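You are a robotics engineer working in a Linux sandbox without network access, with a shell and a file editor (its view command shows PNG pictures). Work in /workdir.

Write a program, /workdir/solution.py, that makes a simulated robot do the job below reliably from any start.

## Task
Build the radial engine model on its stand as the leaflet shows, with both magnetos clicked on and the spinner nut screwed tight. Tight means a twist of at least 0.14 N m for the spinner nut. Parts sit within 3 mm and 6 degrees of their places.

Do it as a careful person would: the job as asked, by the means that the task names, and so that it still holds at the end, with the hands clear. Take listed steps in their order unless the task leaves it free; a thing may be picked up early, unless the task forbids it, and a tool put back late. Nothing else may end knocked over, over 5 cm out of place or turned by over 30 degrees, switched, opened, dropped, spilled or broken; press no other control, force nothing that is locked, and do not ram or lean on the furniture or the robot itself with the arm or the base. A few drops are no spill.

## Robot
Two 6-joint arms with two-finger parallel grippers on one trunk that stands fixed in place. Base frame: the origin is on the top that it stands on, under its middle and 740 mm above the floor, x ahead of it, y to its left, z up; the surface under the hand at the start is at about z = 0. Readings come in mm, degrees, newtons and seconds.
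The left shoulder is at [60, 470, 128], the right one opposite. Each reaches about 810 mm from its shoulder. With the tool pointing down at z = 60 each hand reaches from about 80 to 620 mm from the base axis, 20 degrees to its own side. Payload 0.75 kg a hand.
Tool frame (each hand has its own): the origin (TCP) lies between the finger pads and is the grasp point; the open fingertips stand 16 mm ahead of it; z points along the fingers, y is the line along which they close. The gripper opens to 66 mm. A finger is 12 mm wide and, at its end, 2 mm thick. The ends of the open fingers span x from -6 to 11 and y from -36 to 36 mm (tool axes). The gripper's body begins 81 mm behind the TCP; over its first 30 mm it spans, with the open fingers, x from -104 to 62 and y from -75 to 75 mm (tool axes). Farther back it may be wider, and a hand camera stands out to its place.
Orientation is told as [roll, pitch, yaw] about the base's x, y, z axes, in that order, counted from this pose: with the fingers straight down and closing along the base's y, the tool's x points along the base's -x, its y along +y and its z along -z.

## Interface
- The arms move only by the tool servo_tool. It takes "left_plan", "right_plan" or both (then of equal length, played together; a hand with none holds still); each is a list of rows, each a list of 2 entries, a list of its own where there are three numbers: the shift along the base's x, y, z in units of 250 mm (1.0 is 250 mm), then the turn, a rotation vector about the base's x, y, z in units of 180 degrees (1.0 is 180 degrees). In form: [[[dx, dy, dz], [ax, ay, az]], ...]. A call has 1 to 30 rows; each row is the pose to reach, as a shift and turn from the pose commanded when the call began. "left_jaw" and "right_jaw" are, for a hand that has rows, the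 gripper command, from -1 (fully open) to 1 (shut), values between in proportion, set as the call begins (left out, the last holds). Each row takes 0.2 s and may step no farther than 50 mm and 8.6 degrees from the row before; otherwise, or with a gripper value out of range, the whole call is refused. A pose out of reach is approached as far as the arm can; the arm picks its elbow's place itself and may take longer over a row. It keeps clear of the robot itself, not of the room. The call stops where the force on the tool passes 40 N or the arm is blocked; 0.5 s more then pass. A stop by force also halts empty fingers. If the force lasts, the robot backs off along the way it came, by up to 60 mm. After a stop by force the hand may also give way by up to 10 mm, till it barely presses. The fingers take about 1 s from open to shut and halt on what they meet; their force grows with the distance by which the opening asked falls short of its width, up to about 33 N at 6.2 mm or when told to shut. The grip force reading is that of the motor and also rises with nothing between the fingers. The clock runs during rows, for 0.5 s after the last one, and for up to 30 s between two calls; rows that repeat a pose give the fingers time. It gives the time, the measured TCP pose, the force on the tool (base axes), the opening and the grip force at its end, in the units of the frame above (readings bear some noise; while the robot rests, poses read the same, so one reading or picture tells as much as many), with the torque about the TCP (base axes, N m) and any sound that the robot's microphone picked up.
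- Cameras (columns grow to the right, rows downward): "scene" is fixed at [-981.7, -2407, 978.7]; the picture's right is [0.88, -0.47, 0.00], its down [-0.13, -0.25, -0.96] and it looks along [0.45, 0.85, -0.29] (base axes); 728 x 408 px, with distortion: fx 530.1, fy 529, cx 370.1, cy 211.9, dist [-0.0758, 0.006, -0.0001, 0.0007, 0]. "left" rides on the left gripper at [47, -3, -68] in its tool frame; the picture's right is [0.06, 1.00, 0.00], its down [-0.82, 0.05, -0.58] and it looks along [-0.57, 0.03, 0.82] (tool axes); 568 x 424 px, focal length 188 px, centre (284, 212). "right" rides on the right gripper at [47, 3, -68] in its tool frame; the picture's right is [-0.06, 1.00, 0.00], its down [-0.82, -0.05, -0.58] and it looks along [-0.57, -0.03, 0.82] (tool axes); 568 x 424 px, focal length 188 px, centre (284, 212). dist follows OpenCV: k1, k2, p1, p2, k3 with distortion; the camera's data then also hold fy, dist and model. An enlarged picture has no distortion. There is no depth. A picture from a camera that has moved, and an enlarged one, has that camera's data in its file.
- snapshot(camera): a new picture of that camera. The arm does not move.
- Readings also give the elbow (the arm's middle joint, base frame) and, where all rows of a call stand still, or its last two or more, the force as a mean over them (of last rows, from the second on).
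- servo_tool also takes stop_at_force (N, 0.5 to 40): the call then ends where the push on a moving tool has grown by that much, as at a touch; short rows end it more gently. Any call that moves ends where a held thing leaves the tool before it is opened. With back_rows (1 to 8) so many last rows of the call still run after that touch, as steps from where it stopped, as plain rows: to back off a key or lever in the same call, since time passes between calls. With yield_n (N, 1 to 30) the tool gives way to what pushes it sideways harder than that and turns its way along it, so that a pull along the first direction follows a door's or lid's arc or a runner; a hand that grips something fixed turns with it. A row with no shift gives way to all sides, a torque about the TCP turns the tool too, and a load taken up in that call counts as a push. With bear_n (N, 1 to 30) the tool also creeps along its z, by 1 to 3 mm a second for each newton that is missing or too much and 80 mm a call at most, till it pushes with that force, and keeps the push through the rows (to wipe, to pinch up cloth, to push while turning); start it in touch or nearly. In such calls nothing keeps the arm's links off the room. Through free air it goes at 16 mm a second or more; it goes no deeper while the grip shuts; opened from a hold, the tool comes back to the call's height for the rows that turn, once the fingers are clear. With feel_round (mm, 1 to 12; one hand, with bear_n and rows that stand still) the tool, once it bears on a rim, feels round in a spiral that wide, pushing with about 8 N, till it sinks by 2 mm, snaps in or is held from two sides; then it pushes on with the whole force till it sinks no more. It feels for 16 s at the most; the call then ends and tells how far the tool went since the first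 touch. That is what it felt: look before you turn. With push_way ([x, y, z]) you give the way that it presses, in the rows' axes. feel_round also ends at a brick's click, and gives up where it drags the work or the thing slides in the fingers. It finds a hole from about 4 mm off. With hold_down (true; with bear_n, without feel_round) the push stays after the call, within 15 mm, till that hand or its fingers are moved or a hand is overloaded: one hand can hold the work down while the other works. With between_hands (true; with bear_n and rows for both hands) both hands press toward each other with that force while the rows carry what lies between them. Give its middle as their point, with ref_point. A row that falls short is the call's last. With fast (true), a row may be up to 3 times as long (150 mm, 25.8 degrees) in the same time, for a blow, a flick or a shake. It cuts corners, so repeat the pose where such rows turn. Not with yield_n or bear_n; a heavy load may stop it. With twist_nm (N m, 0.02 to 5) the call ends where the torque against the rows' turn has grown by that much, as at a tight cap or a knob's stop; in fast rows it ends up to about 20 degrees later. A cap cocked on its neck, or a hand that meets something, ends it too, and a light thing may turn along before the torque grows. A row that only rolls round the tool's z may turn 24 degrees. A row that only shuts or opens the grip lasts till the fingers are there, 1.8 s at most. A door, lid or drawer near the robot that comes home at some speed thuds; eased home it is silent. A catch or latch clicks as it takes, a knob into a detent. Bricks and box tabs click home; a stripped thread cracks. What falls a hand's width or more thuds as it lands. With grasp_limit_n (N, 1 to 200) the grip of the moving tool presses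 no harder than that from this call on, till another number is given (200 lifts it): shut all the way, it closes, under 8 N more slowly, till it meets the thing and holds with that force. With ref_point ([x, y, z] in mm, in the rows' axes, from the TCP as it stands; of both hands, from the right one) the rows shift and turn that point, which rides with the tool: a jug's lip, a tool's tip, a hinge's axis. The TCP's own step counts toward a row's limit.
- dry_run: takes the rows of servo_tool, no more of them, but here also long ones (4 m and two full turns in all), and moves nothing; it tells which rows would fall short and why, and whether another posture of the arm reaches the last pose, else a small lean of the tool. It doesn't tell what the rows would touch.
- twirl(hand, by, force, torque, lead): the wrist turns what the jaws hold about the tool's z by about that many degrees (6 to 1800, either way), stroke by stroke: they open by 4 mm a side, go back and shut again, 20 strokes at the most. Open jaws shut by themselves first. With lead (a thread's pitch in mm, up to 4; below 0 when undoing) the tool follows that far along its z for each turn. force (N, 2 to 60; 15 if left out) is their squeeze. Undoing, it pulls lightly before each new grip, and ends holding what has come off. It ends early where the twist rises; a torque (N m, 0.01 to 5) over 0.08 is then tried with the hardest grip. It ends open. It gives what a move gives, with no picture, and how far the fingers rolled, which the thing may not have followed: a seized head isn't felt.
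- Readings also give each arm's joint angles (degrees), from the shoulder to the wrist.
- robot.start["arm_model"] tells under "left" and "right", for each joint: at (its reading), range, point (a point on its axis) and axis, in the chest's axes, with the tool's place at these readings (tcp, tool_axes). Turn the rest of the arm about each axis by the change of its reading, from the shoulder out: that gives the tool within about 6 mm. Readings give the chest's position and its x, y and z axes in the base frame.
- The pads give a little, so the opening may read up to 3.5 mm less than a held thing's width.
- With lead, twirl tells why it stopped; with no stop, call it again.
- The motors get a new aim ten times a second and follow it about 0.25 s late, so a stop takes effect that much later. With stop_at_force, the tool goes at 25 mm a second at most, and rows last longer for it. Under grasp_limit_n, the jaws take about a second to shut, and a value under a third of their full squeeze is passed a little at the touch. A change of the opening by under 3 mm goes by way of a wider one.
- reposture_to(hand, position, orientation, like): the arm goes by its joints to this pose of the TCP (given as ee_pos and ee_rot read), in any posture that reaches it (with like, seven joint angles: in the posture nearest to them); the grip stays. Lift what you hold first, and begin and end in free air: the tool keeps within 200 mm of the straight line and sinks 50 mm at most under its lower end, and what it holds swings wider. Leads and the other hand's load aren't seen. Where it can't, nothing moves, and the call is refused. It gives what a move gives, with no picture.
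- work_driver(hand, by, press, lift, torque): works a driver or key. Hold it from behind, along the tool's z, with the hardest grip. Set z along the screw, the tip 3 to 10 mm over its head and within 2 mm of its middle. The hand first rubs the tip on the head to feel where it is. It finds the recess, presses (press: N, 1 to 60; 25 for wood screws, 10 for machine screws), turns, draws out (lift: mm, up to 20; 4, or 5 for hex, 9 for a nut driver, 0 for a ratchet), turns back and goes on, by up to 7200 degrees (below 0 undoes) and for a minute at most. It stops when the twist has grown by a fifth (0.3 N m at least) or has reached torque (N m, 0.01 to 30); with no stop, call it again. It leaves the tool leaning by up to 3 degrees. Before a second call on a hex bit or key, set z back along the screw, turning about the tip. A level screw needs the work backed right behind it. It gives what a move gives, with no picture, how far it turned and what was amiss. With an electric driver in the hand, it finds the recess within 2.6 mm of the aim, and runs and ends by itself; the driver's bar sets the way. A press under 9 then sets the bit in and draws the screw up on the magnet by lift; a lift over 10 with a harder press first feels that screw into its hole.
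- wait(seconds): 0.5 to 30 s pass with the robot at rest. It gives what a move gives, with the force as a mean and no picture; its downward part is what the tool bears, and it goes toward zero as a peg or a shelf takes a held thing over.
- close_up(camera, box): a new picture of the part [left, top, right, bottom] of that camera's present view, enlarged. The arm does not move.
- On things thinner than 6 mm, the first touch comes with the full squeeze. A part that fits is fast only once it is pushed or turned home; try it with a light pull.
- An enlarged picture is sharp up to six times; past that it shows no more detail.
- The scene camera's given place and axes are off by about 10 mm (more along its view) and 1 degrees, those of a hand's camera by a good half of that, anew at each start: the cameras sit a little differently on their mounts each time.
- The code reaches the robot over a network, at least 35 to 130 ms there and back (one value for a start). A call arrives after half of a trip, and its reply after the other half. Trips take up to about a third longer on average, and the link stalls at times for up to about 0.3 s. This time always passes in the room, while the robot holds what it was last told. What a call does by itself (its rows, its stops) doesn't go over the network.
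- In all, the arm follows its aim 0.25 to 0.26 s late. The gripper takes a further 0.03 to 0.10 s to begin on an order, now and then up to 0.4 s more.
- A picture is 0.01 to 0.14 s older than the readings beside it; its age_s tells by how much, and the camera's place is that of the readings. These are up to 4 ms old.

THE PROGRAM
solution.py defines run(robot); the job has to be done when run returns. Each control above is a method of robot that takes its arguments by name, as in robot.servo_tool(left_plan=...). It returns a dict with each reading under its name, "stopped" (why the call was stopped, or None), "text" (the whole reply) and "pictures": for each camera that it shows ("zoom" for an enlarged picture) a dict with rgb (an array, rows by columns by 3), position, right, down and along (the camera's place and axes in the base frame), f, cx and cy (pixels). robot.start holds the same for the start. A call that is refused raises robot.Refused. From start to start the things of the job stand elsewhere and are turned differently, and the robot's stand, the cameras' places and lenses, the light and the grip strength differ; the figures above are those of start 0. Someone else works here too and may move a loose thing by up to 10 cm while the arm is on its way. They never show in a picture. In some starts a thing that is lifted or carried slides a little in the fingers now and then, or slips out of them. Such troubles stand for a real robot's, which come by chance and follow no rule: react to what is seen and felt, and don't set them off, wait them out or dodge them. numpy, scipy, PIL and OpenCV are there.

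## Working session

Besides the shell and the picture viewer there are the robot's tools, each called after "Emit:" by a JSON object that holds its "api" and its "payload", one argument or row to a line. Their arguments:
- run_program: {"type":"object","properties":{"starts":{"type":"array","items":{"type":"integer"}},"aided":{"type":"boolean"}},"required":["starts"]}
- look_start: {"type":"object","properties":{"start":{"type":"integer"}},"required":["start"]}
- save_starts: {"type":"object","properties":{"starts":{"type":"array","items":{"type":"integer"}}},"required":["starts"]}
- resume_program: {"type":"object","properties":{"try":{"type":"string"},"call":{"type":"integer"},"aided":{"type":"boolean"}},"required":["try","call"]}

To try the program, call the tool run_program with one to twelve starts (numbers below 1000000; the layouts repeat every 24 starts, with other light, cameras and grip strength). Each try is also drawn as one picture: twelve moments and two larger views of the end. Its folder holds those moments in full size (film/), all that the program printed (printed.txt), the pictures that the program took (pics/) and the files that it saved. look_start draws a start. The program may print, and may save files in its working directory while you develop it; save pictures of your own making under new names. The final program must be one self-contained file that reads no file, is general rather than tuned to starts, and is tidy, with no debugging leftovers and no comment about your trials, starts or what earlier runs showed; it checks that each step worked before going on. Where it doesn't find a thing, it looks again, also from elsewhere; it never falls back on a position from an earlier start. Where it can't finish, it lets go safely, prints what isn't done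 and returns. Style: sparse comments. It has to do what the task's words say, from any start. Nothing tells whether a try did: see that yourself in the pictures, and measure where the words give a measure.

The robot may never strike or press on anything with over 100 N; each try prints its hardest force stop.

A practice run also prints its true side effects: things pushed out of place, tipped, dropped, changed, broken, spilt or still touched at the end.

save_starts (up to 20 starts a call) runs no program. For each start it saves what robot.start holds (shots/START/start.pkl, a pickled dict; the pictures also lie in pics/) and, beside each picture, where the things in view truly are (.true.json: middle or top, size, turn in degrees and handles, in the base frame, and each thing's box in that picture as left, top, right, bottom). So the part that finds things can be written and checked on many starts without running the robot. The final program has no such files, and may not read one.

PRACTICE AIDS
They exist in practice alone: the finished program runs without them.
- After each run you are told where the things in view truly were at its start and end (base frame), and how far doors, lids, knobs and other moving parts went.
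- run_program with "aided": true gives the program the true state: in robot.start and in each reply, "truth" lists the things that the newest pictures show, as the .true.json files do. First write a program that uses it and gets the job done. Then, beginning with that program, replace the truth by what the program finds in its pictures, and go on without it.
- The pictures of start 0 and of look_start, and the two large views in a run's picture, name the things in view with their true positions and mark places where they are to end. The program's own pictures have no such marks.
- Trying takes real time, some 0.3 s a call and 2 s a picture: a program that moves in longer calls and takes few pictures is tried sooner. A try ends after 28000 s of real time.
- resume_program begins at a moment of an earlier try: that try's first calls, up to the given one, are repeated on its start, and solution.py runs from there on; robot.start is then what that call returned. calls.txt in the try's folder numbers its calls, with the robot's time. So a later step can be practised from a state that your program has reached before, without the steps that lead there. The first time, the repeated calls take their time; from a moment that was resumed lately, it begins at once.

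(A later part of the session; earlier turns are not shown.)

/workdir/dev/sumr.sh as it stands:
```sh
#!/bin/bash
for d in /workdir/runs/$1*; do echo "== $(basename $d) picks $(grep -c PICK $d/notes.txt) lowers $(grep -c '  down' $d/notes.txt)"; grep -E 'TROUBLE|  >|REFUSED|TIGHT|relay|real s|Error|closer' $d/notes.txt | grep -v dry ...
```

```bash
cd /workdir/runs; awk -F'[c ]' '$2>=617 && $2<=700' 041_start98/notes.txt | grep -v settle | cut -c1-200; for s in 101 105; do echo $s; grep -E '  down|wiggle' 041_start$s/notes.txt | cut -c1-150; done
```

```text
[c617 v153 t1234]   seated propeller 0.78 [0.23 0.1  0.28 0.24 0.17 0.09]
[c617 v153 t1234] PICK spinner nut 3.14 left 0.31 [157.24 370.38] 
[c620 v153 t1243]   > dry_run None left hand would fall short: row 4 (row 4: the arm would meet the robot's body; short by 3.0 mm and 1.0 degrees; no clear posture reaches the last pose from here; it 
[c620 v153 t1243] TROUBLE the spinner nut lies too near the robot
[c620 v153 t1243] PICK spinner nut 4.23 left 1.23 [157.24 370.38] 
[c622 v153 t1246]   > dry_run None left hand would fall short: row 4 (row 4: the arm would meet the robot's body; short by 13.0 mm and 4.0 degrees; no clear posture reaches the last pose from here; it
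[c622 v153 t1246] TROUBLE the spinner nut lies too near the robot
[c622 v153 t1246] PICK spinner nut 4.58 left 1.23 [157.24 370.38] 
[c624 v153 t1250]   > dry_run None left hand would fall short: row 4 (row 4: the arm would meet the robot's body; short by 19.0 mm and 11.0 degrees; no clear posture reaches the last pose from here; i
[c624 v153 t1250] TROUBLE the spinner nut lies too near the robot
[c624 v153 t1250] PICK spinner nut 4.63 left 1.23 [157.24 370.38] 
[c626 v153 t1253]   > dry_run None every row is in reach
[c627 v153 t1253]   > dry_run None every row is in reach
[c628 v153 t1253]   > dry_run None every row is in reach
[c630 v154 t1258]   lying spinner nut 0.44 [ 0.29 -0.53 -0.65  0.02  0.   -1.61]
[c634 v154 t1269]   grasp [-0.56  0.59  0.22  0.16 -0.2  -0.18] [-0.82  0.72  0.52  0.17 -0.3  -0.18] 25.30 20.6
[c636 v155 t1271]   held spinner nut 25.30 0.54 [-0.37  0.02 -0.17  0.13  0.67 -0.21]
[c636 v155 t1271] DELIVER 1.77 [346.56  69.26 129.4 ]
[c638 v156 t1276]   stand (0.4416491, 737) 0.68 [ 1.25 -0.33 -0.03 -0.14 -0.01 -0.03]
[c641 v157 t1279]   held spinner nut 25.30 0.67 [-0.04  0.05  0.17 -0.1   0.94  0.16]
[c642 v158 t1279]   stand (0.44445992, 749) 0.67 [-0.05 -0.05 -0.25 -0.15 -0.02 -0.01]
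[c648 v158 t1301]   lower 4.00 [-0.24  0.22  8.31 -0.38  0.36 -0.02] [  5.1 -11.2   4. ] 25.20
[c649 v159 t1301]   held spinner nut 25.20 0.70 [ 0.03  0.   -0.12 -0.16  1.14  0.28]
[c649 v159 t1301]   down spinner nut 8.43 [-0.49  0.27  8.43 -0.13  1.5  -0.23]
[c652 v159 t1313]   lower 12.06 [-0.32 -0.02  7.43 -0.58 -0.5  -0.08] [-10.9  14.8 -13.8] 25.20
[c653 v159 t1314]   lower 6.06 [-0.41 -0.04  7.31 -0.28  0.06  0.43] [ 8.3 -9.4  7.1] 25.20
[c662 v160 t1335]   propeller -0.00
[c663 v161 t1335]   stand (0.40904534, 985) 0.69 [ 0.34  0.3   0.29 -0.04 -0.12  0.04]
[c664 v162 t1335]   seated spinner nut 0.66 [0.04 0.43 1.24 0.1  0.24 0.01]
[c668 v162 t1344]   turn -10 7.00 [ 0.01 -0.16  8.05 -0.22  0.02  0.12] [-0.07  0.02  0.08] 43.20
[c669 v162 t1344]   turn -10 7.00 [-0.27  0.64  7.2   0.18  0.02 -0.18] [0.05 0.05 0.08] 43.20
[c670 v162 t1346]   turn -10 7.00 [ 0.29  1.05  7.24  0.06 -0.17  0.13] [-0.1   0.03  0.07] 43.20
[c671 v162 t1347]   turn -10 7.00 [-1.03  0.33  7.62 -0.1   0.16 -0.16] [0.01 0.06 0.08] 43.20
[c672 v162 t1348]   turn -10 7.00 [ 0.01  0.39  7.08  0.25 -0.04  0.34] [0.02 0.05 0.07] 43.20
[c673 v162 t1349]   turn -10 7.00 [-0.02 -0.53  7.89 -0.04 -0.    0.05] [0.07 0.07 0.06] 43.20
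[c674 v162 t1353]   turn 105 7.00 [ 1.42 -0.29  4.79  0.08  0.09 -0.28] [ 0.09  0.06 -0.07] 43.20
[c676 v162 t1358]   turn -100 6.65 [ 1.28  0.21  4.6  -0.04  0.05  0.37] [-0.12 -0.17  0.12] 25.80
[c677 v162 t1362]   turn -100 6.31 [ 1.45  0.03  4.17  0.26 -0.07  0.32] [-0.19  0.05  0.06] 25.80
[c678 v162 t1366]   turn -95 5.98 [ 1.59 -0.06  3.79  0.05  0.17 -0.15] [0.14 0.   0.1 ] 25.80
[c681 v162 t1378]   turn 295 5.98 [ 0.52 -1.46  4.77 -0.03  0.07  0.11] [-0.1   0.02 -0.06] 42.60
[c683 v162 t1384]   turn -100 5.63 [0.54 0.43 4.52 0.26 0.13 0.27] [0.15 0.04 0.11] 25.40
[c684 v162 t1387]   turn -100 5.28 [ 0.46 -0.08  4.17  0.27  0.15  0.52] [-0.07 -0.04  0.07] 25.40
[c685 v162 t1391]   turn -95 4.95 [ 0.93 -0.12  3.89 -0.17  0.08  0.14] [-0.1  -0.17  0.08] 25.30
[c688 v162 t1403]   turn 295 4.95 [ 0.41 -0.67  4.29  0.06 -0.13  0.  ] [-0.05 -0.03 -0.07] 43.30
[c690 v162 t1409]   turn -100 4.60 [0.23 0.28 4.1  0.17 0.04 0.58] [ 0.13 -0.05  0.09] 25.20
[c691 v162 t1412]   turn -100 4.26 [ 0.21 -0.02  3.73 -0.02  0.14  0.21] [-0.02  0.    0.11] 25.20
[c692 v162 t1416]   turn -95 3.93 [ 0.46 -0.04  3.41  0.02 -0.04  0.33] [0.15 0.01 0.08] 25.20
[c695 v162 t1428]   turn 295 3.93 [-0.23 -1.95  4.07 -0.03 -0.12 -0.  ] [-0.07 -0.11 -0.07] 43.00
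[c697 v162 t1434]   turn -100 3.58 [-0.85  0.45  3.87  0.16 -0.06  0.19] [-0.04 -0.12  0.05] 25.40
[c698 v162 t1438]   turn -100 3.23 [-0.66  0.08  3.41  0.08  0.35  0.51] [0.16 0.13 0.12] 25.50
[c699 v162 t1442]   turn -95 2.90 [-0.49 -0.4   2.98 -0.26  0.08  0.14] [ 0.06 -0.06  0.09] 25.50
101
[c119 v35 t194]   down exhaust ring 3.81 [-0.22 -0.28  3.81  0.74 -0.27  0.07]
[c142 v42 t235]   down cylinder 10.35 [-2.16  0.61  5.22 -0.11 10.74  1.02]
[c155 v48 t255]   down cylinder 1.58 [ 0.58 -0.06  1.34  0.39  0.49  0.  ]
[c196 v58 t339]   down cylinder 9.75 [-2.64  1.56  5.23  0.84  9.43  1.48]
[c212 v64 t371]   down cylinder 3.05 [ 0.12  0.33  3.4   0.71 -0.71 -0.02]
[c235 v71 t419]   down cylinder 1.31 [ 0.3  -0.09  0.58 -0.1   1.49 -0.06]
[c261 v78 t472]   down cylinder 1.41 [ 1.09  0.23  1.39  0.07  0.06 -0.34]
[c285 v85 t520]   down cylinder 1.41 [ 0.6  -0.15  0.98  0.76  0.89 -0.01]
[c310 v92 t570]   down cylinder 9.94 [-2.31 -0.1   5.66 -0.41  8.91 -0.06]
[c322 v98 t586]   down cylinder 1.60 [0.01 0.48 1.29 0.98 0.64 0.02]
[c345 v105 t633]   down cylinder 1.06 [ 0.43 -0.31  0.94 -0.37  0.24  0.04]
[c391 v115 t725]   down cylinder 0.40 [ 0.72 -0.07  0.27 -0.46  0.26 -0.24]
[c433 v125 t796]   down cylinder 4.47 [ 0.09  0.14  2.42  0.48  4.22 -0.1 ]
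[c444 v128 t826]   down cylinder 1.28 [-0.15 -0.69  1.17 -0.81  0.21  0.01]
[c472 v135 t875]   down front crankcase 1.18 [-0.25 -0.19  1.18 -0.72  1.36  0.31]
[c495 v142 t919]   down ignition ring -0.18 [-1.62 -0.21 -0.18 -0.24  0.43 -0.3 ]
[c562 v158 t1054]   down gear housing 0.32 [ 0.23  0.33  0.32 -0.03 -0.19  0.03]
[c589 v164 t1114]   down brass spacer -0.43 [ 1.16  0.51 -0.43  0.24 -0.43  0.02]
[c610 v170 t1152]   down propeller -0.48 [ 0.56 -0.03 -0.48  0.06  0.31  0.19]
[c633 v177 t1196]   down spinner nut 8.39 [-0.6   0.02  8.39 -0.2  -0.21 -0.17]
105
[c103 v29 t172]   down exhaust ring 6.74 [-0.21 -0.98  6.74 -1.95  0.13  0.3 ]
[c127 v36 t221]   down cylinder 0.39 [ 0.54  0.09  0.03  0.45  0.72 -0.1 ]
[c154 v43 t281]   down cylinder -0.96 [-0.29  0.31 -1.05 -1.01  0.18 -0.07]
[c178 v50 t329]   down cylinder -0.11 [-0.11 -0.48 -0.59 -0.75  0.98 -0.31]
[c203 v57 t382]   down cylinder 0.98 [-0.18  0.11  0.9   0.56  0.16  0.08]
[c227 v64 t429]   down cylinder 1.03 [ 0.59  0.48  1.04  0.33 -0.02 -0.07]
[c252 v71 t481]   down cylinder 1.05 [ 0.01  0.33  1.    0.43  0.09 -0.04]
[c275 v78 t524]   down cylinder 1.01 [ 0.09 -0.02  0.58  0.72  0.86 -0.24]
[c306 v85 t591]   down cylinder 0.89 [ 0.08  0.18  0.95  0.18 -0.12  0.13]
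[c329 v92 t636]   down cylinder 0.70 [-0.25 -0.42  0.18  0.    1.06 -0.27]
[c352 v97 t684]   wiggle 61 [ 0.31  0.5  74.16  0.71 -1.25 -0.01] [-3.   3.8  8.3]
[c353 v98 t684]   down front crankcase 74.17 [ 0.29  0.48 74.17  0.71 -1.21  0.  ]
[c360 v100 t699]   wiggle 61 [ 0.2   0.76 74.02  0.61 -0.91  0.  ] [ 0.2 -0.9 13.7]
[c361 v101 t699]   down front crankcase 74.01 [ 0.22  0.75 74.01  0.62 -0.9  -0.01]
[c367 v104 t708]   down front crankcase 85.77 [ 0.68  0.72 85.77  0.54 -0.89  0.04]
[c379 v107 t730]   down front crankcase 0.15 [ 0.1   0.03  0.15 -0.02 -0.45  0.18]
[c401 v114 t774]   down ignition ring -0.80 [ 1.18 -0.3  -0.8  -0.77 -0.36 -0.4 ]
[c472 v130 t928]   down gear housing -0.01 [ 0.13  0.13 -0.01 -0.07  0.03  0.11]
[c498 v136 t984]   down brass spacer 0.20 [-0.18 -0.32  0.2   0.06  0.09 -0.13]
[c520 v142 t1030]   down propeller 0.17 [-0.02 -0.14  0.17  0.25 -0.59 -0.13]
[c544 v149 t1077]   down spinner nut 7.19 [ 0.25  0.5   7.19 -0.62  0.46  0.17]
```

Emit:
{"api": "run_program", "payload": {
  "starts": [106,107,108,109,110,111,112,113,114,115]
}}

```text
start 106: the program ran to its end; ended at 1271 s after 655 calls; force stops 0; side effects: none; picture: runs/042_start106/film.png
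truly, at the start (base frame, mm): engine stand middle [333.0, 63.0, 69.0], turned -89.0 degrees; exhaust ring middle [392.0, -155.0, 6.0], turned -92.0 degrees; engine cylinder middle [274.0, 208.0, 15.0], turned -16.0 degrees; engine cylinder middle [269.0, 285.0, 15.0], turned 13.0 degrees; engine cylinder middle [69.0, 258.0, 15.0], turned 19.0 degrees; engine cylinder middle [171.0, 267.0, 15.0], turned 65.0 degrees; engine cylinder middle [371.0, 328.0, 15.0], turned 33.0 degrees; engine cylinder middle [247.0, 365.0, 15.0], turned -99.0 degrees; engine cylinder middle [375.0, 453.0, 15.0], turned -24.0 degrees; engine cylinder middle [448.0, 268.0, 15.0], turned -101.0 degrees; engine cylinder middle [561.0, 351.0, 15.0], turned 61.0 degrees; front crankcase middle [126.0, 24.0, 15.0], turned -34.0 degrees; ignition ring middle [170.0, -214.0, 10.0], turned 96.0 degrees; gear housing middle [293.0, 462.0, 11.0], turned -48.0 degrees; brass spacer middle [542.0, -183.0, 6.0], turned 1.0 degrees; wooden propeller middle [489.0, 71.0, 7.0], turned -80.0 degrees
truly, at the end (base frame, mm): engine stand middle [332.0, 65.0, 69.0], turned -90.0 degrees; exhaust ring middle [333.0, 65.0, 28.0], turned -77.0 degrees; engine cylinder middle [343.0, 123.0, 49.0], turned 80.0 degrees; engine cylinder middle [378.0, 27.0, 49.0], turned -40.0 degrees; engine cylinder middle [343.0, 7.0, 49.0], turned -80.0 degrees; engine cylinder middle [392.0, 65.0, 49.0], turned 0.0 degrees; engine cylinder middle [277.0, 44.0, 49.0], turned -160.0 degrees; engine cylinder middle [303.0, 116.0, 49.0], turned 120.0 degrees; engine cylinder middle [277.0, 85.0, 49.0], turned 160.0 degrees; engine cylinder middle [303.0, 14.0, 49.0], turned -120.0 degrees; engine cylinder middle [378.0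, 102.0, 49.0], turned 40.0 degrees; front crankcase middle [332.0, 65.0, 67.0], turned -90.0 degrees; ignition ring middle [332.0, 65.0, 70.0], turned -90.0 degrees; gear housing middle [333.0, 64.0, 93.0], turned -108.0 degrees; brass spacer middle [332.0, 64.0, 110.0], turned 36.0 degrees; wooden propeller middle [333.0, 64.0, 123.0], turned -90.0 degrees
Setback: the cylinder is not where it was.
The engine is built, and the spinner nut is tightened to about 0.27 N m.

start 107: the program ran to its end; ended at 1256 s after 634 calls; force stops 0; side effects: none; picture: runs/042_start107/film.png
truly, at the start (base frame, mm): engine stand middle [331.0, 67.0, 69.0], turned -91.0 degrees; exhaust ring middle [430.0, -130.0, 6.0], turned -90.0 degrees; engine cylinder middle [386.0, 374.0, 15.0], turned -6.0 degrees; engine cylinder middle [288.0, 254.0, 15.0], turned 155.0 degrees; engine cylinder middle [138.0, 70.0, 15.0], turned -165.0 degrees; engine cylinder middle [284.0, 362.0, 15.0], turned -3.0 degrees; engine cylinder middle [86.0, 171.0, 15.0], turned -41.0 degrees; engine cylinder middle [176.0, 238.0, 15.0], turned 71.0 degrees; engine cylinder middle [391.0, 206.0, 15.0], turned 30.0 degrees; engine cylinder middle [481.0, 319.0, 15.0], turned -98.0 degrees; engine cylinder middle [576.0, 376.0, 15.0], turned 157.0 degrees; front crankcase middle [265.0, -85.0, 15.0], turned -90.0 degrees; ignition ring middle [166.0, -213.0, 10.0], turned -89.0 degrees; gear housing middle [257.0, 521.0, 11.0], turned 132.0 degrees; brass spacer middle [540.0, -265.0, 6.0], turned -121.0 degrees; wooden propeller middle [494.0, 86.0, 7.0], turned -93.0 degrees
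truly, at the end (base frame, mm): engine stand middle [331.0, 68.0, 69.0], turned -91.0 degrees; exhaust ring middle [332.0, 69.0, 28.0], turned -50.0 degrees; engine cylinder middle [302.0, 119.0, 49.0], turned 120.0 degrees; engine cylinder middle [390.0, 67.0, 49.0], turned 0.0 degrees; engine cylinder middle [301.0, 17.0, 49.0], turned -121.0 degrees; engine cylinder middle [342.0, 125.0, 49.0], turned 79.0 degrees; engine cylinder middle [276.0, 88.0, 49.0], turned 160.0 degrees; engine cylinder middle [341.0, 10.0, 49.0], turned -80.0 degrees; engine cylinder middle [276.0, 48.0, 49.0], turned -160.0 degrees; engine cylinder middle [377.0, 105.0, 49.0], turned 39.0 degrees; engine cylinder middle [376.0, 30.0, 49.0], turned -39.0 degrees; front crankcase middle [331.0, 68.0, 67.0], turned -91.0 degrees; ignition ring middle [332.0, 69.0, 70.0], turned -90.0 degrees; gear housing middle [332.0, 68.0, 93.0], turned 63.0 degrees; wooden propeller middle [331.0, 68.0, 123.0], turned -90.0 degrees; magneto middle [330.0, 39.0, 79.0], turned 30.0 degrees
The engine is built, and the spinner nut is tightened to about 0.25 N m.

start 108: the program ran to its end; ended at 1278 s after 646 calls; force stops 0; side effects: none; picture: runs/042_start108/film.png
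truly, at the start (base frame, mm): engine stand middle [318.0, 25.0, 69.0], turned -90.0 degrees; exhaust ring middle [430.0, -180.0, 6.0], turned -90.0 degrees; engine cylinder middle [384.0, 442.0, 15.0], turned -90.0 degrees; engine cylinder middle [327.0, 241.0, 15.0], turned 88.0 degrees; engine cylinder middle [115.0, 181.0, 15.0], turned -131.0 degrees; engine cylinder middle [100.0, 310.0, 15.0], turned -157.0 degrees; engine cylinder middle [178.0, 44.0, 15.0], turned -129.0 degrees; engine cylinder middle [451.0, 272.0, 15.0], turned -139.0 degrees; engine cylinder middle [397.0, 177.0, 15.0], turned 13.0 degrees; engine cylinder middle [471.0, 392.0, 15.0], turned 87.0 degrees; front crankcase middle [275.0, -151.0, 15.0], turned -88.0 degrees; ignition ring middle [259.0, -261.0, 10.0], turned -91.0 degrees; gear housing middle [215.0, 315.0, 11.0], turned 104.0 degrees; brass spacer middle [79.0, -188.0, 6.0], turned -134.0 degrees; wooden propeller middle [483.0, 46.0, 7.0], turned -83.0 degrees; magneto middle [471.0, -321.0, 11.0], turned 103.0 degrees
truly, at the end (base frame, mm): engine stand middle [318.0, 25.0, 69.0], turned -90.0 degrees; exhaust ring middle [318.0, 26.0, 28.0], turned -62.0 degrees; engine cylinder middle [289.0, -26.0, 49.0], turned -120.0 degrees; engine cylinder middle [377.0, 26.0, 49.0], turned 0.0 degrees; engine cylinder middle [288.0, 76.0, 49.0], turned 121.0 degrees; engine cylinder middle [328.0, 83.0, 49.0], turned 80.0 degrees; engine cylinder middle [263.0, 46.0, 49.0], turned 160.0 degrees; engine cylinder middle [364.0, -12.0, 49.0], turned -40.0 degrees; engine cylinder middle [263.0, 5.0, 49.0], turned -160.0 degrees; engine cylinder middle [363.0, 63.0, 49.0], turned 40.0 degrees; engine cylinder middle [329.0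, -33.0, 49.0], turned -79.0 degrees; front crankcase middle [318.0, 25.0, 67.0], turned -89.0 degrees; ignition ring middle [318.0, 25.0, 70.0], turned -89.0 degrees; gear housing middle [318.0, 25.0, 93.0], turned 89.0 degrees; wooden propeller middle [318.0, 25.0, 123.0], turned -90.0 degrees; magneto middle [318.0, 54.0, 79.0], turned 152.0 degrees
Setback: the cylinder lies too near the robot.
The engine is built, and the spinner nut is tightened to about 0.16 N m.

start 109: the program ran to its end; ended at 1423 s after 710 calls; force stops 0; side effects: none; picture: runs/042_start109/film.png
truly, at the start (base frame, mm): engine stand middle [336.0, 92.0, 69.0], turned -88.0 degrees; exhaust ring middle [414.0, -165.0, 6.0], turned -86.0 degrees; engine cylinder middle [182.0, 126.0, 15.0], turned -94.0 degrees; engine cylinder middle [65.0, 185.0, 15.0], turned -46.0 degrees; engine cylinder middle [213.0, 327.0, 15.0], turned -40.0 degrees; engine cylinder middle [149.0, 34.0, 15.0], turned 64.0 degrees; engine cylinder middle [459.0, 389.0, 15.0], turned -90.0 degrees; engine cylinder middle [522.0, 360.0, 15.0], turned -124.0 degrees; engine cylinder middle [469.0, 225.0, 15.0], turned 1.0 degrees; engine cylinder middle [442.0, 520.0, 15.0], turned -165.0 degrees; engine cylinder middle [318.0, 251.0, 15.0], turned -164.0 degrees; front crankcase middle [265.0, -85.0, 15.0], turned -90.0 degrees; ignition ring middle [114.0, -237.0, 10.0], turned -42.0 degrees; gear housing middle [285.0, 436.0, 11.0], turned 163.0 degrees; brass spacer middle [632.0, -186.0, 6.0], turned 85.0 degrees; wooden propeller middle [471.0, 66.0, 7.0], turned -84.0 degrees
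truly, at the end (base frame, mm): engine stand middle [337.0, 91.0, 69.0], turned -88.0 degrees; exhaust ring middle [337.0, 92.0, 28.0], turned -52.0 degrees; engine cylinder middle [281.0, 109.0, 49.0], turned 162.0 degrees; engine cylinder middle [345.0, 149.0, 49.0], turned 82.0 degrees; engine cylinder middle [282.0, 69.0, 49.0], turned -158.0 degrees; engine cylinder middle [383.0, 55.0, 49.0], turned -38.0 degrees; engine cylinder middle [381.0, 131.0, 49.0], turned 42.0 degrees; engine cylinder middle [310.0, 39.0, 49.0], turned -118.0 degrees; engine cylinder middle [305.0, 141.0, 49.0], turned 123.0 degrees; engine cylinder middle [396.0, 93.0, 49.0], turned 2.0 degrees; engine cylinder middle [350.0, 33.0, 49.0], turned -78.0 degrees; front crankcase middle [337.0, 91.0, 67.0], turned -88.0 degrees; ignition ring middle [336.0, 91.0, 70.0], turned 91.0 degrees; gear housing middle [337.0, 90.0, 93.0], turned 119.0 degrees; brass spacer middle [337.0, 92.0, 110.0], turned 108.0 degrees; wooden propeller middle [336.0, 91.0, 123.0], turned -88.0 degrees
Setback: the exhaust ring is not in the fingers.
Setback: the cylinder is not where it was.
Setback: the front crankcase is not in the fingers.
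The engine is built, and the spinner nut is tightened to about 0.27 N m.

start 110: the program ran to its end; ended at 1372 s after 690 calls; force stops 0; side effects: none; picture: runs/042_start110/film.png
truly, at the start (base frame, mm): engine stand middle [332.0, 27.0, 69.0], turned -90.0 degrees; exhaust ring middle [413.0, -214.0, 6.0], turned -85.0 degrees; engine cylinder middle [133.0, 169.0, 15.0], turned -147.0 degrees; engine cylinder middle [551.0, 309.0, 15.0], turned -129.0 degrees; engine cylinder middle [283.0, 472.0, 15.0], turned -134.0 degrees; engine cylinder middle [311.0, 242.0, 15.0], turned 88.0 degrees; engine cylinder middle [377.0, 267.0, 15.0], turned -68.0 degrees; engine cylinder middle [311.0, 393.0, 15.0], turned 167.0 degrees; engine cylinder middle [421.0, 344.0, 15.0], turned 179.0 degrees; engine cylinder middle [161.0, 252.0, 15.0], turned -165.0 degrees; engine cylinder middle [456.0, 247.0, 15.0], turned 131.0 degrees; front crankcase middle [137.0, -42.0, 15.0], turned -71.0 degrees; ignition ring middle [127.0, -237.0, 10.0], turned 77.0 degrees; gear housing middle [160.0, 364.0, 11.0], turned -153.0 degrees; wooden propeller middle [470.0, 78.0, 7.0], turned -84.0 degrees; magneto middle [192.0, -131.0, 11.0], turned 35.0 degrees
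truly, at the end (base frame, mm): engine stand middle [327.0, 33.0, 69.0], turned -91.0 degrees; exhaust ring middle [326.0, 33.0, 28.0], turned -58.0 degrees; engine cylinder middle [272.0, 54.0, 49.0], turned 159.0 degrees; engine cylinder middle [298.0, 84.0, 49.0], turned 119.0 degrees; engine cylinder middle [373.0, 70.0, 49.0], turned 38.0 degrees; engine cylinder middle [271.0, 15.0, 49.0], turned -162.0 degrees; engine cylinder middle [386.0, 32.0, 49.0], turned -1.0 degrees; engine cylinder middle [371.0, -6.0, 49.0], turned -41.0 degrees; engine cylinder middle [336.0, -25.0, 49.0], turned -81.0 degrees; engine cylinder middle [338.0, 91.0, 49.0], turned 79.0 degrees; engine cylinder middle [297.0, -18.0, 49.0], turned -121.0 degrees; front crankcase middle [327.0, 33.0, 67.0], turned -91.0 degrees; ignition ring middle [326.0, 34.0, 70.0], turned -92.0 degrees; gear housing middle [327.0, 33.0, 93.0], turned -64.0 degrees; wooden propeller middle [327.0, 33.0, 123.0], turned -91.0 degrees; magneto middle [327.0, 62.0, 79.0], turned -133.0 degrees
Setback: the fingers did not shut on the magneto as they should.
The engine is built, and the spinner nut is tightened to about 0.24 N m.

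start 111: the program ran to its end; ended at 1391 s after 717 calls; force stops 0; side effects: none; picture: runs/042_start111/film.png
truly, at the start (base frame, mm): engine stand middle [343.0, 41.0, 69.0], turned -90.0 degrees; exhaust ring middle [435.0, -177.0, 6.0], turned -89.0 degrees; engine cylinder middle [318.0, 224.0, 15.0], turned -20.0 degrees; engine cylinder middle [375.0, 306.0, 15.0], turned 167.0 degrees; engine cylinder middle [461.0, 446.0, 15.0], turned 2.0 degrees; engine cylinder middle [366.0, 168.0, 15.0], turned -6.0 degrees; engine cylinder middle [196.0, 205.0, 15.0], turned -126.0 degrees; engine cylinder middle [188.0, 132.0, 15.0], turned 174.0 degrees; engine cylinder middle [616.0, 289.0, 15.0], turned 13.0 degrees; engine cylinder middle [467.0, 214.0, 15.0], turned 10.0 degrees; engine cylinder middle [225.0, 349.0, 15.0], turned 22.0 degrees; front crankcase middle [138.0, -50.0, 15.0], turned 15.0 degrees; ignition ring middle [215.0, -200.0, 10.0], turned -88.0 degrees; gear housing middle [277.0, 473.0, 11.0], turned 9.0 degrees; brass spacer middle [552.0, -228.0, 6.0], turned 179.0 degrees; wooden propeller middle [478.0, 45.0, 7.0], turned -88.0 degrees
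truly, at the end (base frame, mm): engine stand middle [292.0, 32.0, 69.0], turned -90.0 degrees; exhaust ring middle [292.0, 33.0, 28.0], turned -63.0 degrees; engine cylinder middle [236.0, 52.0, 49.0], turned 160.0 degrees; engine cylinder middle [351.0, 32.0, 49.0], turned 0.0 degrees; engine cylinder middle [302.0, 90.0, 49.0], turned 80.0 degrees; engine cylinder middle [237.0, 11.0, 49.0], turned -159.0 degrees; engine cylinder middle [337.0, -6.0, 49.0], turned -40.0 degrees; engine cylinder middle [302.0, -25.0, 49.0], turned -80.0 degrees; engine cylinder middle [262.0, 83.0, 49.0], turned 120.0 degrees; engine cylinder middle [263.0, -19.0, 49.0], turned -120.0 degrees; engine cylinder middle [337.0, 70.0, 49.0], turned 40.0 degrees; front crankcase middle [292.0, 33.0, 67.0], turned 92.0 degrees; ignition ring middle [293.0, 33.0, 70.0], turned -89.0 degrees; gear housing middle [292.0, 33.0, 93.0], turned -51.0 degrees; wooden propeller middle [292.0, 32.0, 123.0], turned -89.0 degrees; magneto middle [293.0, 4.0, 79.0], turned 51.0 degrees
Setback: the stand is not where it was seen.
The engine is built, and the spinner nut is tightened to about 0.24 N m.

start 112: the program ran to its end; ended at 1368 s after 702 calls; force stops 0; side effects: none; picture: runs/042_start112/film.png
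truly, at the start (base frame, mm): engine stand middle [325.0, 40.0, 69.0], turned -89.0 degrees; exhaust ring middle [430.0, -169.0, 6.0], turned -93.0 degrees; engine cylinder middle [247.0, 184.0, 15.0], turned -3.0 degrees; engine cylinder middle [355.0, 201.0, 15.0], turned 168.0 degrees; engine cylinder middle [126.0, 57.0, 15.0], turned -74.0 degrees; engine cylinder middle [238.0, 262.0, 15.0], turned -155.0 degrees; engine cylinder middle [285.0, 339.0, 15.0], turned 13.0 degrees; engine cylinder middle [603.0, 325.0, 15.0], turned 63.0 degrees; engine cylinder middle [387.0, 270.0, 15.0], turned -21.0 degrees; engine cylinder middle [490.0, 239.0, 15.0], turned 118.0 degrees; front crankcase middle [162.0, -59.0, 15.0], turned -12.0 degrees; ignition ring middle [176.0, -277.0, 10.0], turned 88.0 degrees; gear housing middle [385.0, 476.0, 11.0], turned -152.0 degrees; brass spacer middle [240.0, -153.0, 6.0], turned 139.0 degrees; wooden propeller middle [467.0, 53.0, 7.0], turned -102.0 degrees; magneto middle [581.0, -252.0, 11.0], turned -94.0 degrees
truly, at the end (base frame, mm): engine stand middle [284.0, 63.0, 69.0], turned -90.0 degrees; exhaust ring middle [285.0, 64.0, 28.0], turned -59.0 degrees; engine cylinder middle [329.0, 101.0, 49.0], turned 40.0 degrees; engine cylinder middle [343.0, 63.0, 49.0], turned 0.0 degrees; engine cylinder middle [229.0, 82.0, 49.0], turned 161.0 degrees; engine cylinder middle [329.0, 25.0, 49.0], turned -40.0 degrees; engine cylinder middle [255.0, 12.0, 49.0], turned -120.0 degrees; engine cylinder middle [229.0, 42.0, 49.0], turned -160.0 degrees; engine cylinder middle [255.0, 114.0, 49.0], turned 120.0 degrees; engine cylinder middle [294.0, 121.0, 49.0], turned 80.0 degrees; engine cylinder middle [294.0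, 5.0, 49.0], turned -80.0 degrees; front crankcase middle [284.0, 63.0, 67.0], turned -89.0 degrees; ignition ring middle [285.0, 62.0, 70.0], turned -91.0 degrees; gear housing middle [284.0, 63.0, 93.0], turned 148.0 degrees; wooden propeller middle [285.0, 63.0, 123.0], turned -89.0 degrees; spinner nut middle [284.0, 63.0, 145.0], turned -100.0 degrees
Setback: the stand is not where it was seen.
The engine is built, and the spinner nut is tightened to about 0.29 N m.

start 113: the program ran to its end; ended at 1300 s after 676 calls; force stops 0; side effects: none; picture: runs/042_start113/film.png
truly, at the start (base frame, mm): engine stand middle [344.0, 124.0, 69.0], turned -87.0 degrees; exhaust ring middle [430.0, -80.0, 6.0], turned -90.0 degrees; engine cylinder middle [134.0, 68.0, 15.0], turned 77.0 degrees; engine cylinder middle [107.0, 338.0, 15.0], turned -74.0 degrees; engine cylinder middle [229.0, 467.0, 15.0], turned -19.0 degrees; engine cylinder middle [389.0, 266.0, 15.0], turned 0.0 degrees; engine cylinder middle [459.0, 343.0, 15.0], turned 15.0 degrees; engine cylinder middle [590.0, 458.0, 15.0], turned 174.0 degrees; engine cylinder middle [147.0, 221.0, 15.0], turned 45.0 degrees; engine cylinder middle [327.0, 537.0, 15.0], turned 142.0 degrees; engine cylinder middle [462.0, 425.0, 15.0], turned -133.0 degrees; front crankcase middle [259.0, -38.0, 15.0], turned -92.0 degrees; ignition ring middle [242.0, -152.0, 10.0], turned -92.0 degrees; gear housing middle [307.0, 311.0, 11.0], turned 118.0 degrees; brass spacer middle [630.0, -137.0, 6.0], turned 129.0 degrees; wooden propeller middle [475.0, 173.0, 7.0], turned -89.0 degrees
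truly, at the end (base frame, mm): engine stand middle [342.0, 126.0, 69.0], turned -87.0 degrees; exhaust ring middle [343.0, 125.0, 28.0], turned -56.0 degrees; engine cylinder middle [401.0, 129.0, 49.0], turned 3.0 degrees; engine cylinder middle [310.0, 174.0, 49.0], turned 124.0 degrees; engine cylinder middle [288.0, 102.0, 49.0], turned -157.0 degrees; engine cylinder middle [286.0, 143.0, 49.0], turned 163.0 degrees; engine cylinder middle [350.0, 184.0, 49.0], turned 82.0 degrees; engine cylinder middle [356.0, 68.0, 49.0], turned -77.0 degrees; engine cylinder middle [385.0, 166.0, 49.0], turned 43.0 degrees; engine cylinder middle [390.0, 90.0, 49.0], turned -37.0 degrees; engine cylinder middle [316.0, 73.0, 49.0], turned -116.0 degrees; front crankcase middle [342.0, 126.0, 67.0], turned -88.0 degrees; ignition ring middle [343.0, 125.0, 70.0], turned -87.0 degrees; gear housing middle [343.0, 126.0, 93.0], turned 91.0 degrees; wooden propeller middle [343.0, 125.0, 123.0], turned -87.0 degrees; magneto middle [341.0, 155.0, 79.0], turned 63.0 degrees
The engine is built, and the spinner nut is tightened to about 0.27 N m.

start 114: the program ran to its end; ended at 1303 s after 650 calls; force stops 0; side effects: none; picture: runs/042_start114/film.png
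truly, at the start (base frame, mm): engine stand middle [330.0, 80.0, 69.0], turned -90.0 degrees; exhaust ring middle [430.0, -130.0, 6.0], turned -90.0 degrees; engine cylinder middle [96.0, 209.0, 15.0], turned 75.0 degrees; engine cylinder middle [199.0, 331.0, 15.0], turned 18.0 degrees; engine cylinder middle [404.0, 348.0, 15.0], turned 89.0 degrees; engine cylinder middle [312.0, 244.0, 15.0], turned 14.0 degrees; engine cylinder middle [565.0, 430.0, 15.0], turned -119.0 degrees; engine cylinder middle [238.0, 451.0, 15.0], turned 85.0 degrees; engine cylinder middle [406.0, 230.0, 15.0], turned 137.0 degrees; engine cylinder middle [302.0, 395.0, 15.0], turned -114.0 degrees; engine cylinder middle [489.0, 237.0, 15.0], turned -106.0 degrees; front crankcase middle [261.0, -86.0, 15.0], turned 6.0 degrees; ignition ring middle [184.0, -210.0, 10.0], turned -95.0 degrees; gear housing middle [191.0, 27.0, 11.0], turned 165.0 degrees; brass spacer middle [565.0, -190.0, 6.0], turned 122.0 degrees; wooden propeller middle [482.0, 69.0, 7.0], turned -89.0 degrees
truly, at the end (base frame, mm): engine stand middle [330.0, 80.0, 69.0], turned -90.0 degrees; exhaust ring middle [331.0, 80.0, 28.0], turned -74.0 degrees; engine cylinder middle [340.0, 22.0, 49.0], turned -80.0 degrees; engine cylinder middle [275.0, 60.0, 49.0], turned -160.0 degrees; engine cylinder middle [375.0, 42.0, 49.0], turned -41.0 degrees; engine cylinder middle [275.0, 101.0, 49.0], turned 159.0 degrees; engine cylinder middle [301.0, 29.0, 49.0], turned -120.0 degrees; engine cylinder middle [301.0, 131.0, 49.0], turned 119.0 degrees; engine cylinder middle [389.0, 80.0, 49.0], turned 0.0 degrees; engine cylinder middle [376.0, 118.0, 49.0], turned 40.0 degrees; engine cylinder middle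 [341.0, 138.0, 49.0], turned 80.0 degrees; front crankcase middle [330.0, 80.0, 67.0], turned -90.0 degrees; ignition ring middle [331.0, 81.0, 70.0], turned -90.0 degrees; gear housing middle [331.0, 80.0, 93.0], turned -136.0 degrees; brass spacer middle [331.0, 80.0, 110.0], turned 161.0 degrees; wooden propeller middle [330.0, 80.0, 123.0], turned -90.0 degrees
Setback: the cylinder is not where it was.
The engine is built, and the spinner nut is tightened to about 0.22 N m.

start 115: the program ran to its end; ended at 1364 s after 664 calls; force stops 0; side effects: none; picture: runs/042_start115/film.png
truly, at the start (base frame, mm): engine stand middle [162.0, 102.0, 69.0], turned 177.0 degrees; exhaust ring middle [430.0, -130.0, 6.0], turned -90.0 degrees; engine cylinder middle [275.0, 261.0, 15.0], turned -32.0 degrees; engine cylinder middle [196.0, 430.0, 15.0], turned -115.0 degrees; engine cylinder middle [373.0, 69.0, 15.0], turned 33.0 degrees; engine cylinder middle [405.0, 376.0, 15.0], turned 46.0 degrees; engine cylinder middle [308.0, 352.0, 15.0], turned -154.0 degrees; engine cylinder middle [568.0, 353.0, 15.0], turned -108.0 degrees; engine cylinder middle [407.0, 301.0, 15.0], turned -2.0 degrees; engine cylinder middle [323.0, 468.0, 15.0], turned -103.0 degrees; front crankcase middle [228.0, -63.0, 15.0], turned -107.0 degrees; ignition ring middle [270.0, -208.0, 10.0], turned -89.0 degrees; gear housing middle [454.0, 490.0, 11.0], turned 27.0 degrees; brass spacer middle [503.0, -289.0, 6.0], turned 102.0 degrees; wooden propeller middle [490.0, 119.0, 7.0], turned -90.0 degrees; magneto middle [401.0, -251.0, 11.0], turned -142.0 degrees
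truly, at the end (base frame, mm): engine stand middle [162.0, 101.0, 69.0], turned 176.0 degrees; exhaust ring middle [162.0, 101.0, 28.0], turned -46.0 degrees; engine cylinder middle [122.0, 59.0, 49.0], turned -134.0 degrees; engine cylinder middle [158.0, 43.0, 49.0], turned -94.0 degrees; engine cylinder middle [146.0, 158.0, 49.0], turned 106.0 degrees; engine cylinder middle [104.0, 94.0, 49.0], turned -173.0 degrees; engine cylinder middle [215.0, 127.0, 49.0], turned 26.0 degrees; engine cylinder middle [196.0, 54.0, 49.0], turned -54.0 degrees; engine cylinder middle [186.0, 155.0, 49.0], turned 66.0 degrees; engine cylinder middle [113.0, 134.0, 49.0], turned 146.0 degrees; engine cylinder middle [219.0, 87.0, 49.0], turned -15.0 degrees; front crankcase middle [162.0, 101.0, 67.0], turned 176.0 degrees; ignition ring middle [162.0, 102.0, 70.0], turned -4.0 degrees; gear housing middle [162.0, 101.0, 93.0], turned -18.0 degrees; brass spacer middle [162.0, 101.0, 110.0], turned 160.0 degrees; wooden propeller middle [162.0, 101.0, 123.0], turned 176.0 degrees
The engine is built, and the spinner nut is tightened to about 0.29 N m.
```

```bash
cd /workdir/dev; ./sumr.sh 042 150 | grep -v -E 'real s|relay'; cd ../runs; grep -E 'PICK spinner' 042_start108/notes.txt; tail -62 042_start108/notes.txt | grep -v settle | cut -c1-170
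```

```text
== 042_start106 picks 19 lowers 18
[c179 v52 t307] TROUBLE the cylinder is not where it was
[c648 v150 t1259] TIGHT 0.08 [0.06 0.02 0.05 0.05 0.01 0.03 0.13 0.18 0.26 0.28] 1860
== 042_start107 picks 18 lowers 16
[c627 v145 t1244] TIGHT 0.07 [ 0.08  0.03 -0.    0.01  0.04  0.03  0.09  0.18  0.24  0.27] 1866
== 042_start108 picks 19 lowers 16
[c310 v86 t599] TROUBLE the cylinder lies too near the robot
[c639 v143 t1263] TIGHT 0.07 [ 0.03  0.01  0.01 -0.    0.04  0.12  0.16  0.24  0.16  0.16] 1950
== 042_start109 picks 22 lowers 18
[c91 v24 t142]   > servo_tool stopped in row 8 (right hand): the held thing left the tool; the commanded pose is now the measured one stopped in row 8
[c92 v24 t143] TROUBLE the exhaust ring is not in the fingers
[c169 v44 t288] TROUBLE the cylinder is not where it was
[c384 v106 t720]   > servo_tool stopped in row 7 (left hand): the held thing left the tool; the commanded pose is now the measured one stopped in row 
[c385 v106 t721] TROUBLE the front crankcase is not in the fingers
[c703 v161 t1412] TIGHT 0.08 [0.03 0.05 0.   0.03 0.03 0.06 0.06 0.16 0.25 0.28] 1866
== 042_start110 picks 20 lowers 17
[c430 v121 t841] TROUBLE the fingers did not shut on the magneto as they should
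[c683 v160 t1360] TIGHT 0.09 [ 0.01  0.05 -0.01  0.04  0.02  0.05  0.04  0.16  0.22  0.26] 1866
== 042_start111 picks 19 lowers 16
[c11 v3 t16] TROUBLE the stand is not where it was seen
[c710 v160 t1378] TIGHT 0.07 [-0.01  0.04  0.03  0.09  0.15  0.14  0.06  0.16  0.25  0.23] 1878
== 042_start112 picks 18 lowers 16
[c15 v5 t28] TROUBLE the stand is not where it was seen
[c695 v163 t1356] TIGHT 0.07 [0.02 0.04 0.01 0.04 0.04 0.01 0.14 0.15 0.28 0.3 ] 1872
== 042_start113 picks 19 lowers 18
[c669 v155 t1287] TIGHT 0.06 [0.05 0.04 0.04 0.02 0.03 0.01 0.05 0.16 0.27 0.27] 1866
== 042_start114 picks 20 lowers 16
[c110 v31 t188] TROUBLE the cylinder is not where it was
[c643 v149 t1290] TIGHT 0.07 [ 0.05  0.05  0.01  0.05 -0.    0.01  0.04  0.04  0.17  0.28] 1860
== 042_start115 picks 19 lowers 16
[c657 v144 t1353] TIGHT 0.06 [0.03 0.   0.03 0.01 0.02 0.1  0.14 0.15 0.28 0.29] 1866
[c506 v134 t994] PICK spinner nut 4.58 left 1.23 [296.49 155.48] 
[c573 v143 t1159]   turn -100 3.23 [-0.45  0.16  2.52 -0.16  0.25  0.21] [ 0.06 -0.06  0.07] 25.00
[c574 v143 t1162]   turn -95 2.90 [-0.1  -0.25  2.06 -0.17 -0.13  0.31] [0.03 0.05 0.1 ] 25.00
[c577 v143 t1175]   turn 295 2.90 [ 1.14 -0.03  2.45  0.11 -0.24 -0.04] [-0.05 -0.07 -0.05] 42.80
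[c579 v143 t1181]   turn -100 2.56 [ 0.38  0.33  2.49 -0.06  0.37  0.43] [ 0.26 -0.13  0.07] 25.30
[c580 v143 t1184]   turn -100 2.21 [-0.31  0.06  2.21 -0.16  0.15  0.3 ] [0.17 0.1  0.07] 25.30
[c581 v143 t1186]   turn -12 2.17 [-0.2  -0.06  1.92 -0.14  0.02  0.55] [0.09 0.02 0.11] 25.30
[c582 v143 t1186]   turn -12 2.12 [-0.09 -0.11  1.9  -0.29  0.08  0.54] [-0.17 -0.18  0.1 ] 25.30
[c583 v143 t1187]   turn -12 2.08 [-0.2  -0.37  1.9  -0.4   0.11  0.41] [-0.28 -0.18  0.11] 25.30
[c584 v143 t1188]   turn -12 2.04 [-0.04 -0.24  1.76 -0.55 -0.05  0.39] [-0.21 -0.1   0.1 ] 25.30
[c585 v143 t1189]   turn -12 2.00 [ 0.24 -0.38  1.94 -0.31 -0.01  0.47] [0.05 0.04 0.12] 25.30
[c586 v143 t1190]   turn -12 1.96 [-0.01 -0.36  1.84 -0.3  -0.09  0.37] [0.05 0.08 0.11] 25.30
[c587 v143 t1191]   turn -12 1.92 [ 0.29 -0.5   1.68 -0.25 -0.03  0.28] [-0.03  0.13  0.1 ] 25.30
[c588 v143 t1192]   turn -11 1.88 [ 0.3  -0.46  1.7  -0.18 -0.03  0.19] [-0.07  0.13  0.09] 24.90
[c591 v143 t1204]   turn 295 1.88 [ 0.95 -0.62  2.06  0.32 -0.43  0.09] [-0.02  0.07 -0.02] 42.90
[c593 v143 t1207]   turn -12 1.84 [-0.34 -0.09  2.25  0.15 -0.16  0.35] [-0.03 -0.02  0.08] 25.30
[c594 v143 t1208]   turn -12 1.80 [-0.14 -0.17  1.83  0.23 -0.15  0.23] [ 0.04 -0.17  0.08] 25.30
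[c595 v143 t1210]   turn -12 1.75 [-0.16 -0.04  2.04  0.18 -0.12  0.5 ] [ 0.01 -0.05  0.09] 25.30
[c596 v143 t1210]   turn -12 1.71 [-0.34  0.04  1.92  0.3  -0.09  0.39] [-0.1  -0.26  0.1 ] 25.30
[c597 v143 t1211]   turn -12 1.67 [-0.37  0.17  1.82  0.27  0.01  0.27] [0.27 0.12 0.09] 25.30
[c598 v143 t1212]   turn -12 1.63 [-0.17  0.12  1.92  0.27  0.    0.38] [ 0.03 -0.03  0.09] 25.30
[c599 v143 t1213]   turn -12 1.59 [-0.37 -0.01  1.81  0.29  0.11  0.29] [ 0.14 -0.07  0.09] 25.30
[c600 v143 t1214]   turn -12 1.55 [-0.47  0.25  1.79  0.28  0.27  0.41] [-0.2  -0.13  0.1 ] 25.30
[c601 v143 t1215]   turn -12 1.50 [-0.4   0.17  1.88  0.15  0.37  0.35] [ 0.29 -0.05  0.07] 25.30
[c602 v143 t1216]   turn -12 1.46 [-0.58  0.34  1.89  0.03  0.34  0.48] [0.33 0.02 0.09] 25.30
[c603 v143 t1217]   turn -12 1.42 [-0.49  0.4   2.1   0.02  0.27  0.21] [-0.01 -0.02  0.1 ] 25.30
[c604 v143 t1218]   turn -12 1.38 [-0.85  0.34  1.78 -0.04  0.37  0.04] [ 0.21 -0.01  0.08] 25.30
[c605 v143 t1219]   turn -12 1.34 [-0.89  0.26  1.7  -0.02  0.28  0.54] [0.24 0.05 0.1 ] 25.30
[c606 v143 t1220]   turn -12 1.30 [-0.75  0.09  1.81 -0.06  0.25  0.35] [ 0.2 -0.1  0.1] 25.30
[c607 v143 t1221]   turn -12 1.25 [-0.91  0.33  1.79 -0.14  0.4   0.35] [-0.07 -0.3   0.08] 25.30
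[c608 v143 t1222]   turn -12 1.21 [-0.91 -0.08  1.78 -0.27  0.42  0.54] [-0.04 -0.1   0.07] 25.30
[c609 v143 t1223]   turn -12 1.17 [-0.86  0.08  1.38 -0.34  0.29  0.5 ] [-0.05 -0.14  0.08] 25.30
[c610 v143 t1224]   turn -12 1.13 [-0.97 -0.01  1.78 -0.38  0.19  0.36] [-0.12 -0.23  0.09] 25.30
[c611 v143 t1225]   turn -12 1.09 [-1.1  -0.08  1.2  -0.28 -0.04  0.21] [0.09 0.09 0.09] 25.30
[c612 v143 t1226]   turn -12 1.05 [-1.09 -0.14  1.19 -0.34 -0.05  0.39] [-0.22 -0.17  0.11] 25.30
[c613 v143 t1227]   turn -12 1.00 [-0.82 -0.4   1.35 -0.53 -0.14  0.28] [-0.09 -0.04  0.05] 25.30
[c614 v143 t1228]   turn -12 0.96 [-0.73 -0.37  1.43 -0.33 -0.05  0.47] [0.07 0.09 0.09] 25.30
[c615 v143 t1229]   turn -12 0.92 [-0.56 -0.46  1.22 -0.43 -0.1   0.58] [-0.08 -0.03  0.12] 25.30
[c616 v143 t1230]   turn -12 0.88 [-0.44 -0.38  1.33 -0.31 -0.18  0.29] [ 0.17 -0.05  0.06] 25.30
[c617 v143 t1231]   turn -7 0.85 [-0.43 -0.3   1.29 -0.17 -0.03  0.3 ] [ 0.01 -0.08  0.06] 25.30
[c620 v143 t1243]   turn 295 0.85 [ 0.34 -1.14  0.22  0.01  0.07  0.22] [ 0.05  0.05 -0.03] 43.50
[c622 v143 t1246]   turn -12 0.81 [ 0.97 -0.09  0.16  0.15 -0.16  0.32] [-0.05  0.06  0.07] 25.60
[c623 v143 t1247]   turn -12 0.77 [ 1.12 -0.14  0.12  0.24 -0.33  0.62] [-0.05 -0.17  0.06] 25.60
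[c624 v143 t1248]   turn -12 0.73 [ 1.09 -0.14  0.04  0.19 -0.22  0.58] [ 0.   -0.06  0.1 ] 25.60
[c625 v143 t1249]   turn -12 0.69 [ 1.23 -0.07  0.22  0.31 -0.21  0.17] [-0.09 -0.16  0.09] 25.60
[c626 v143 t1250]   turn -12 0.65 [ 1.1   0.05 -0.09  0.37 -0.1   0.26] [-0.01 -0.08  0.07] 25.60
[c627 v143 t1251]   turn -12 0.60 [1.17 0.1  0.02 0.27 0.   0.46] [0.27 0.07 0.09] 25.60
[c628 v143 t1252]   turn -12 0.56 [ 0.92  0.12 -0.04  0.49  0.21  0.28] [-0.18 -0.24  0.1 ] 25.60
[c629 v143 t1253]   turn -12 0.52 [1.04 0.29 0.17 0.18 0.37 0.6 ] [ 0.13 -0.07  0.1 ] 25.60
[c630 v143 t1254]   turn -12 0.48 [ 1.1   0.19 -0.04  0.25  0.37  0.44] [-0.15 -0.17  0.09] 25.60
[c631 v143 t1255]   turn -12 0.44 [ 1.18  0.32 -0.13  0.12  0.34  0.77] [0.13 0.19 0.08] 25.60
[c632 v143 t1256]   turn -12 0.40 [ 0.79  0.53 -0.2   0.21  0.27  0.4 ] [-0.08 -0.05  0.07] 25.60
[c633 v143 t1257]   turn -12 0.35 [ 0.56  0.35 -0.21  0.14  0.36  0.33] [-0.08 -0.15  0.12] 25.60
[c634 v143 t1258]   turn -12 0.31 [ 0.85  0.43 -0.33  0.06  0.47  0.86] [ 0.05 -0.18  0.19] 25.60
[c635 v143 t1259]   turn -6 0.29 [ 0.81  0.47 -0.41  0.07  0.45  0.46] [-0.04 -0.02  0.24] 25.60
[c636 v143 t1260]   turn -6 0.27 [ 0.69  0.54 -0.5   0.02  0.33  0.74] [ 0.08 -0.01  0.32] 25.60
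[c637 v143 t1261]   turn -6 0.25 [ 0.34  0.22 -0.32 -0.06  0.54  0.76] [-0.13  0.    0.24] 25.20
[c638 v143 t1262]   turn -6 0.23 [ 0.6   0.19 -0.31 -0.06  0.48  0.65] [0.09 0.02 0.24] 25.10
[c639 v143 t1263] TIGHT 0.07 [ 0.03  0.01  0.01 -0.    0.04  0.12  0.16  0.24  0.16  0.16] 1950
[c640 v143 t1269]   turn 150 3.23 [ 1.32 -2.79  2.89  0.03  0.13  0.41] [ 0.02  0.1  -0.03] 42.80
[c644 v144 t1273]   seated spinner nut 0.70 [-0.4  -0.22  0.87  0.05 -0.17  0.  ]
[c645 v145 t1273]   propeller -0.00
[c646 v145 t1278] real s 2180.07 cpu 97.46 rss 325
```

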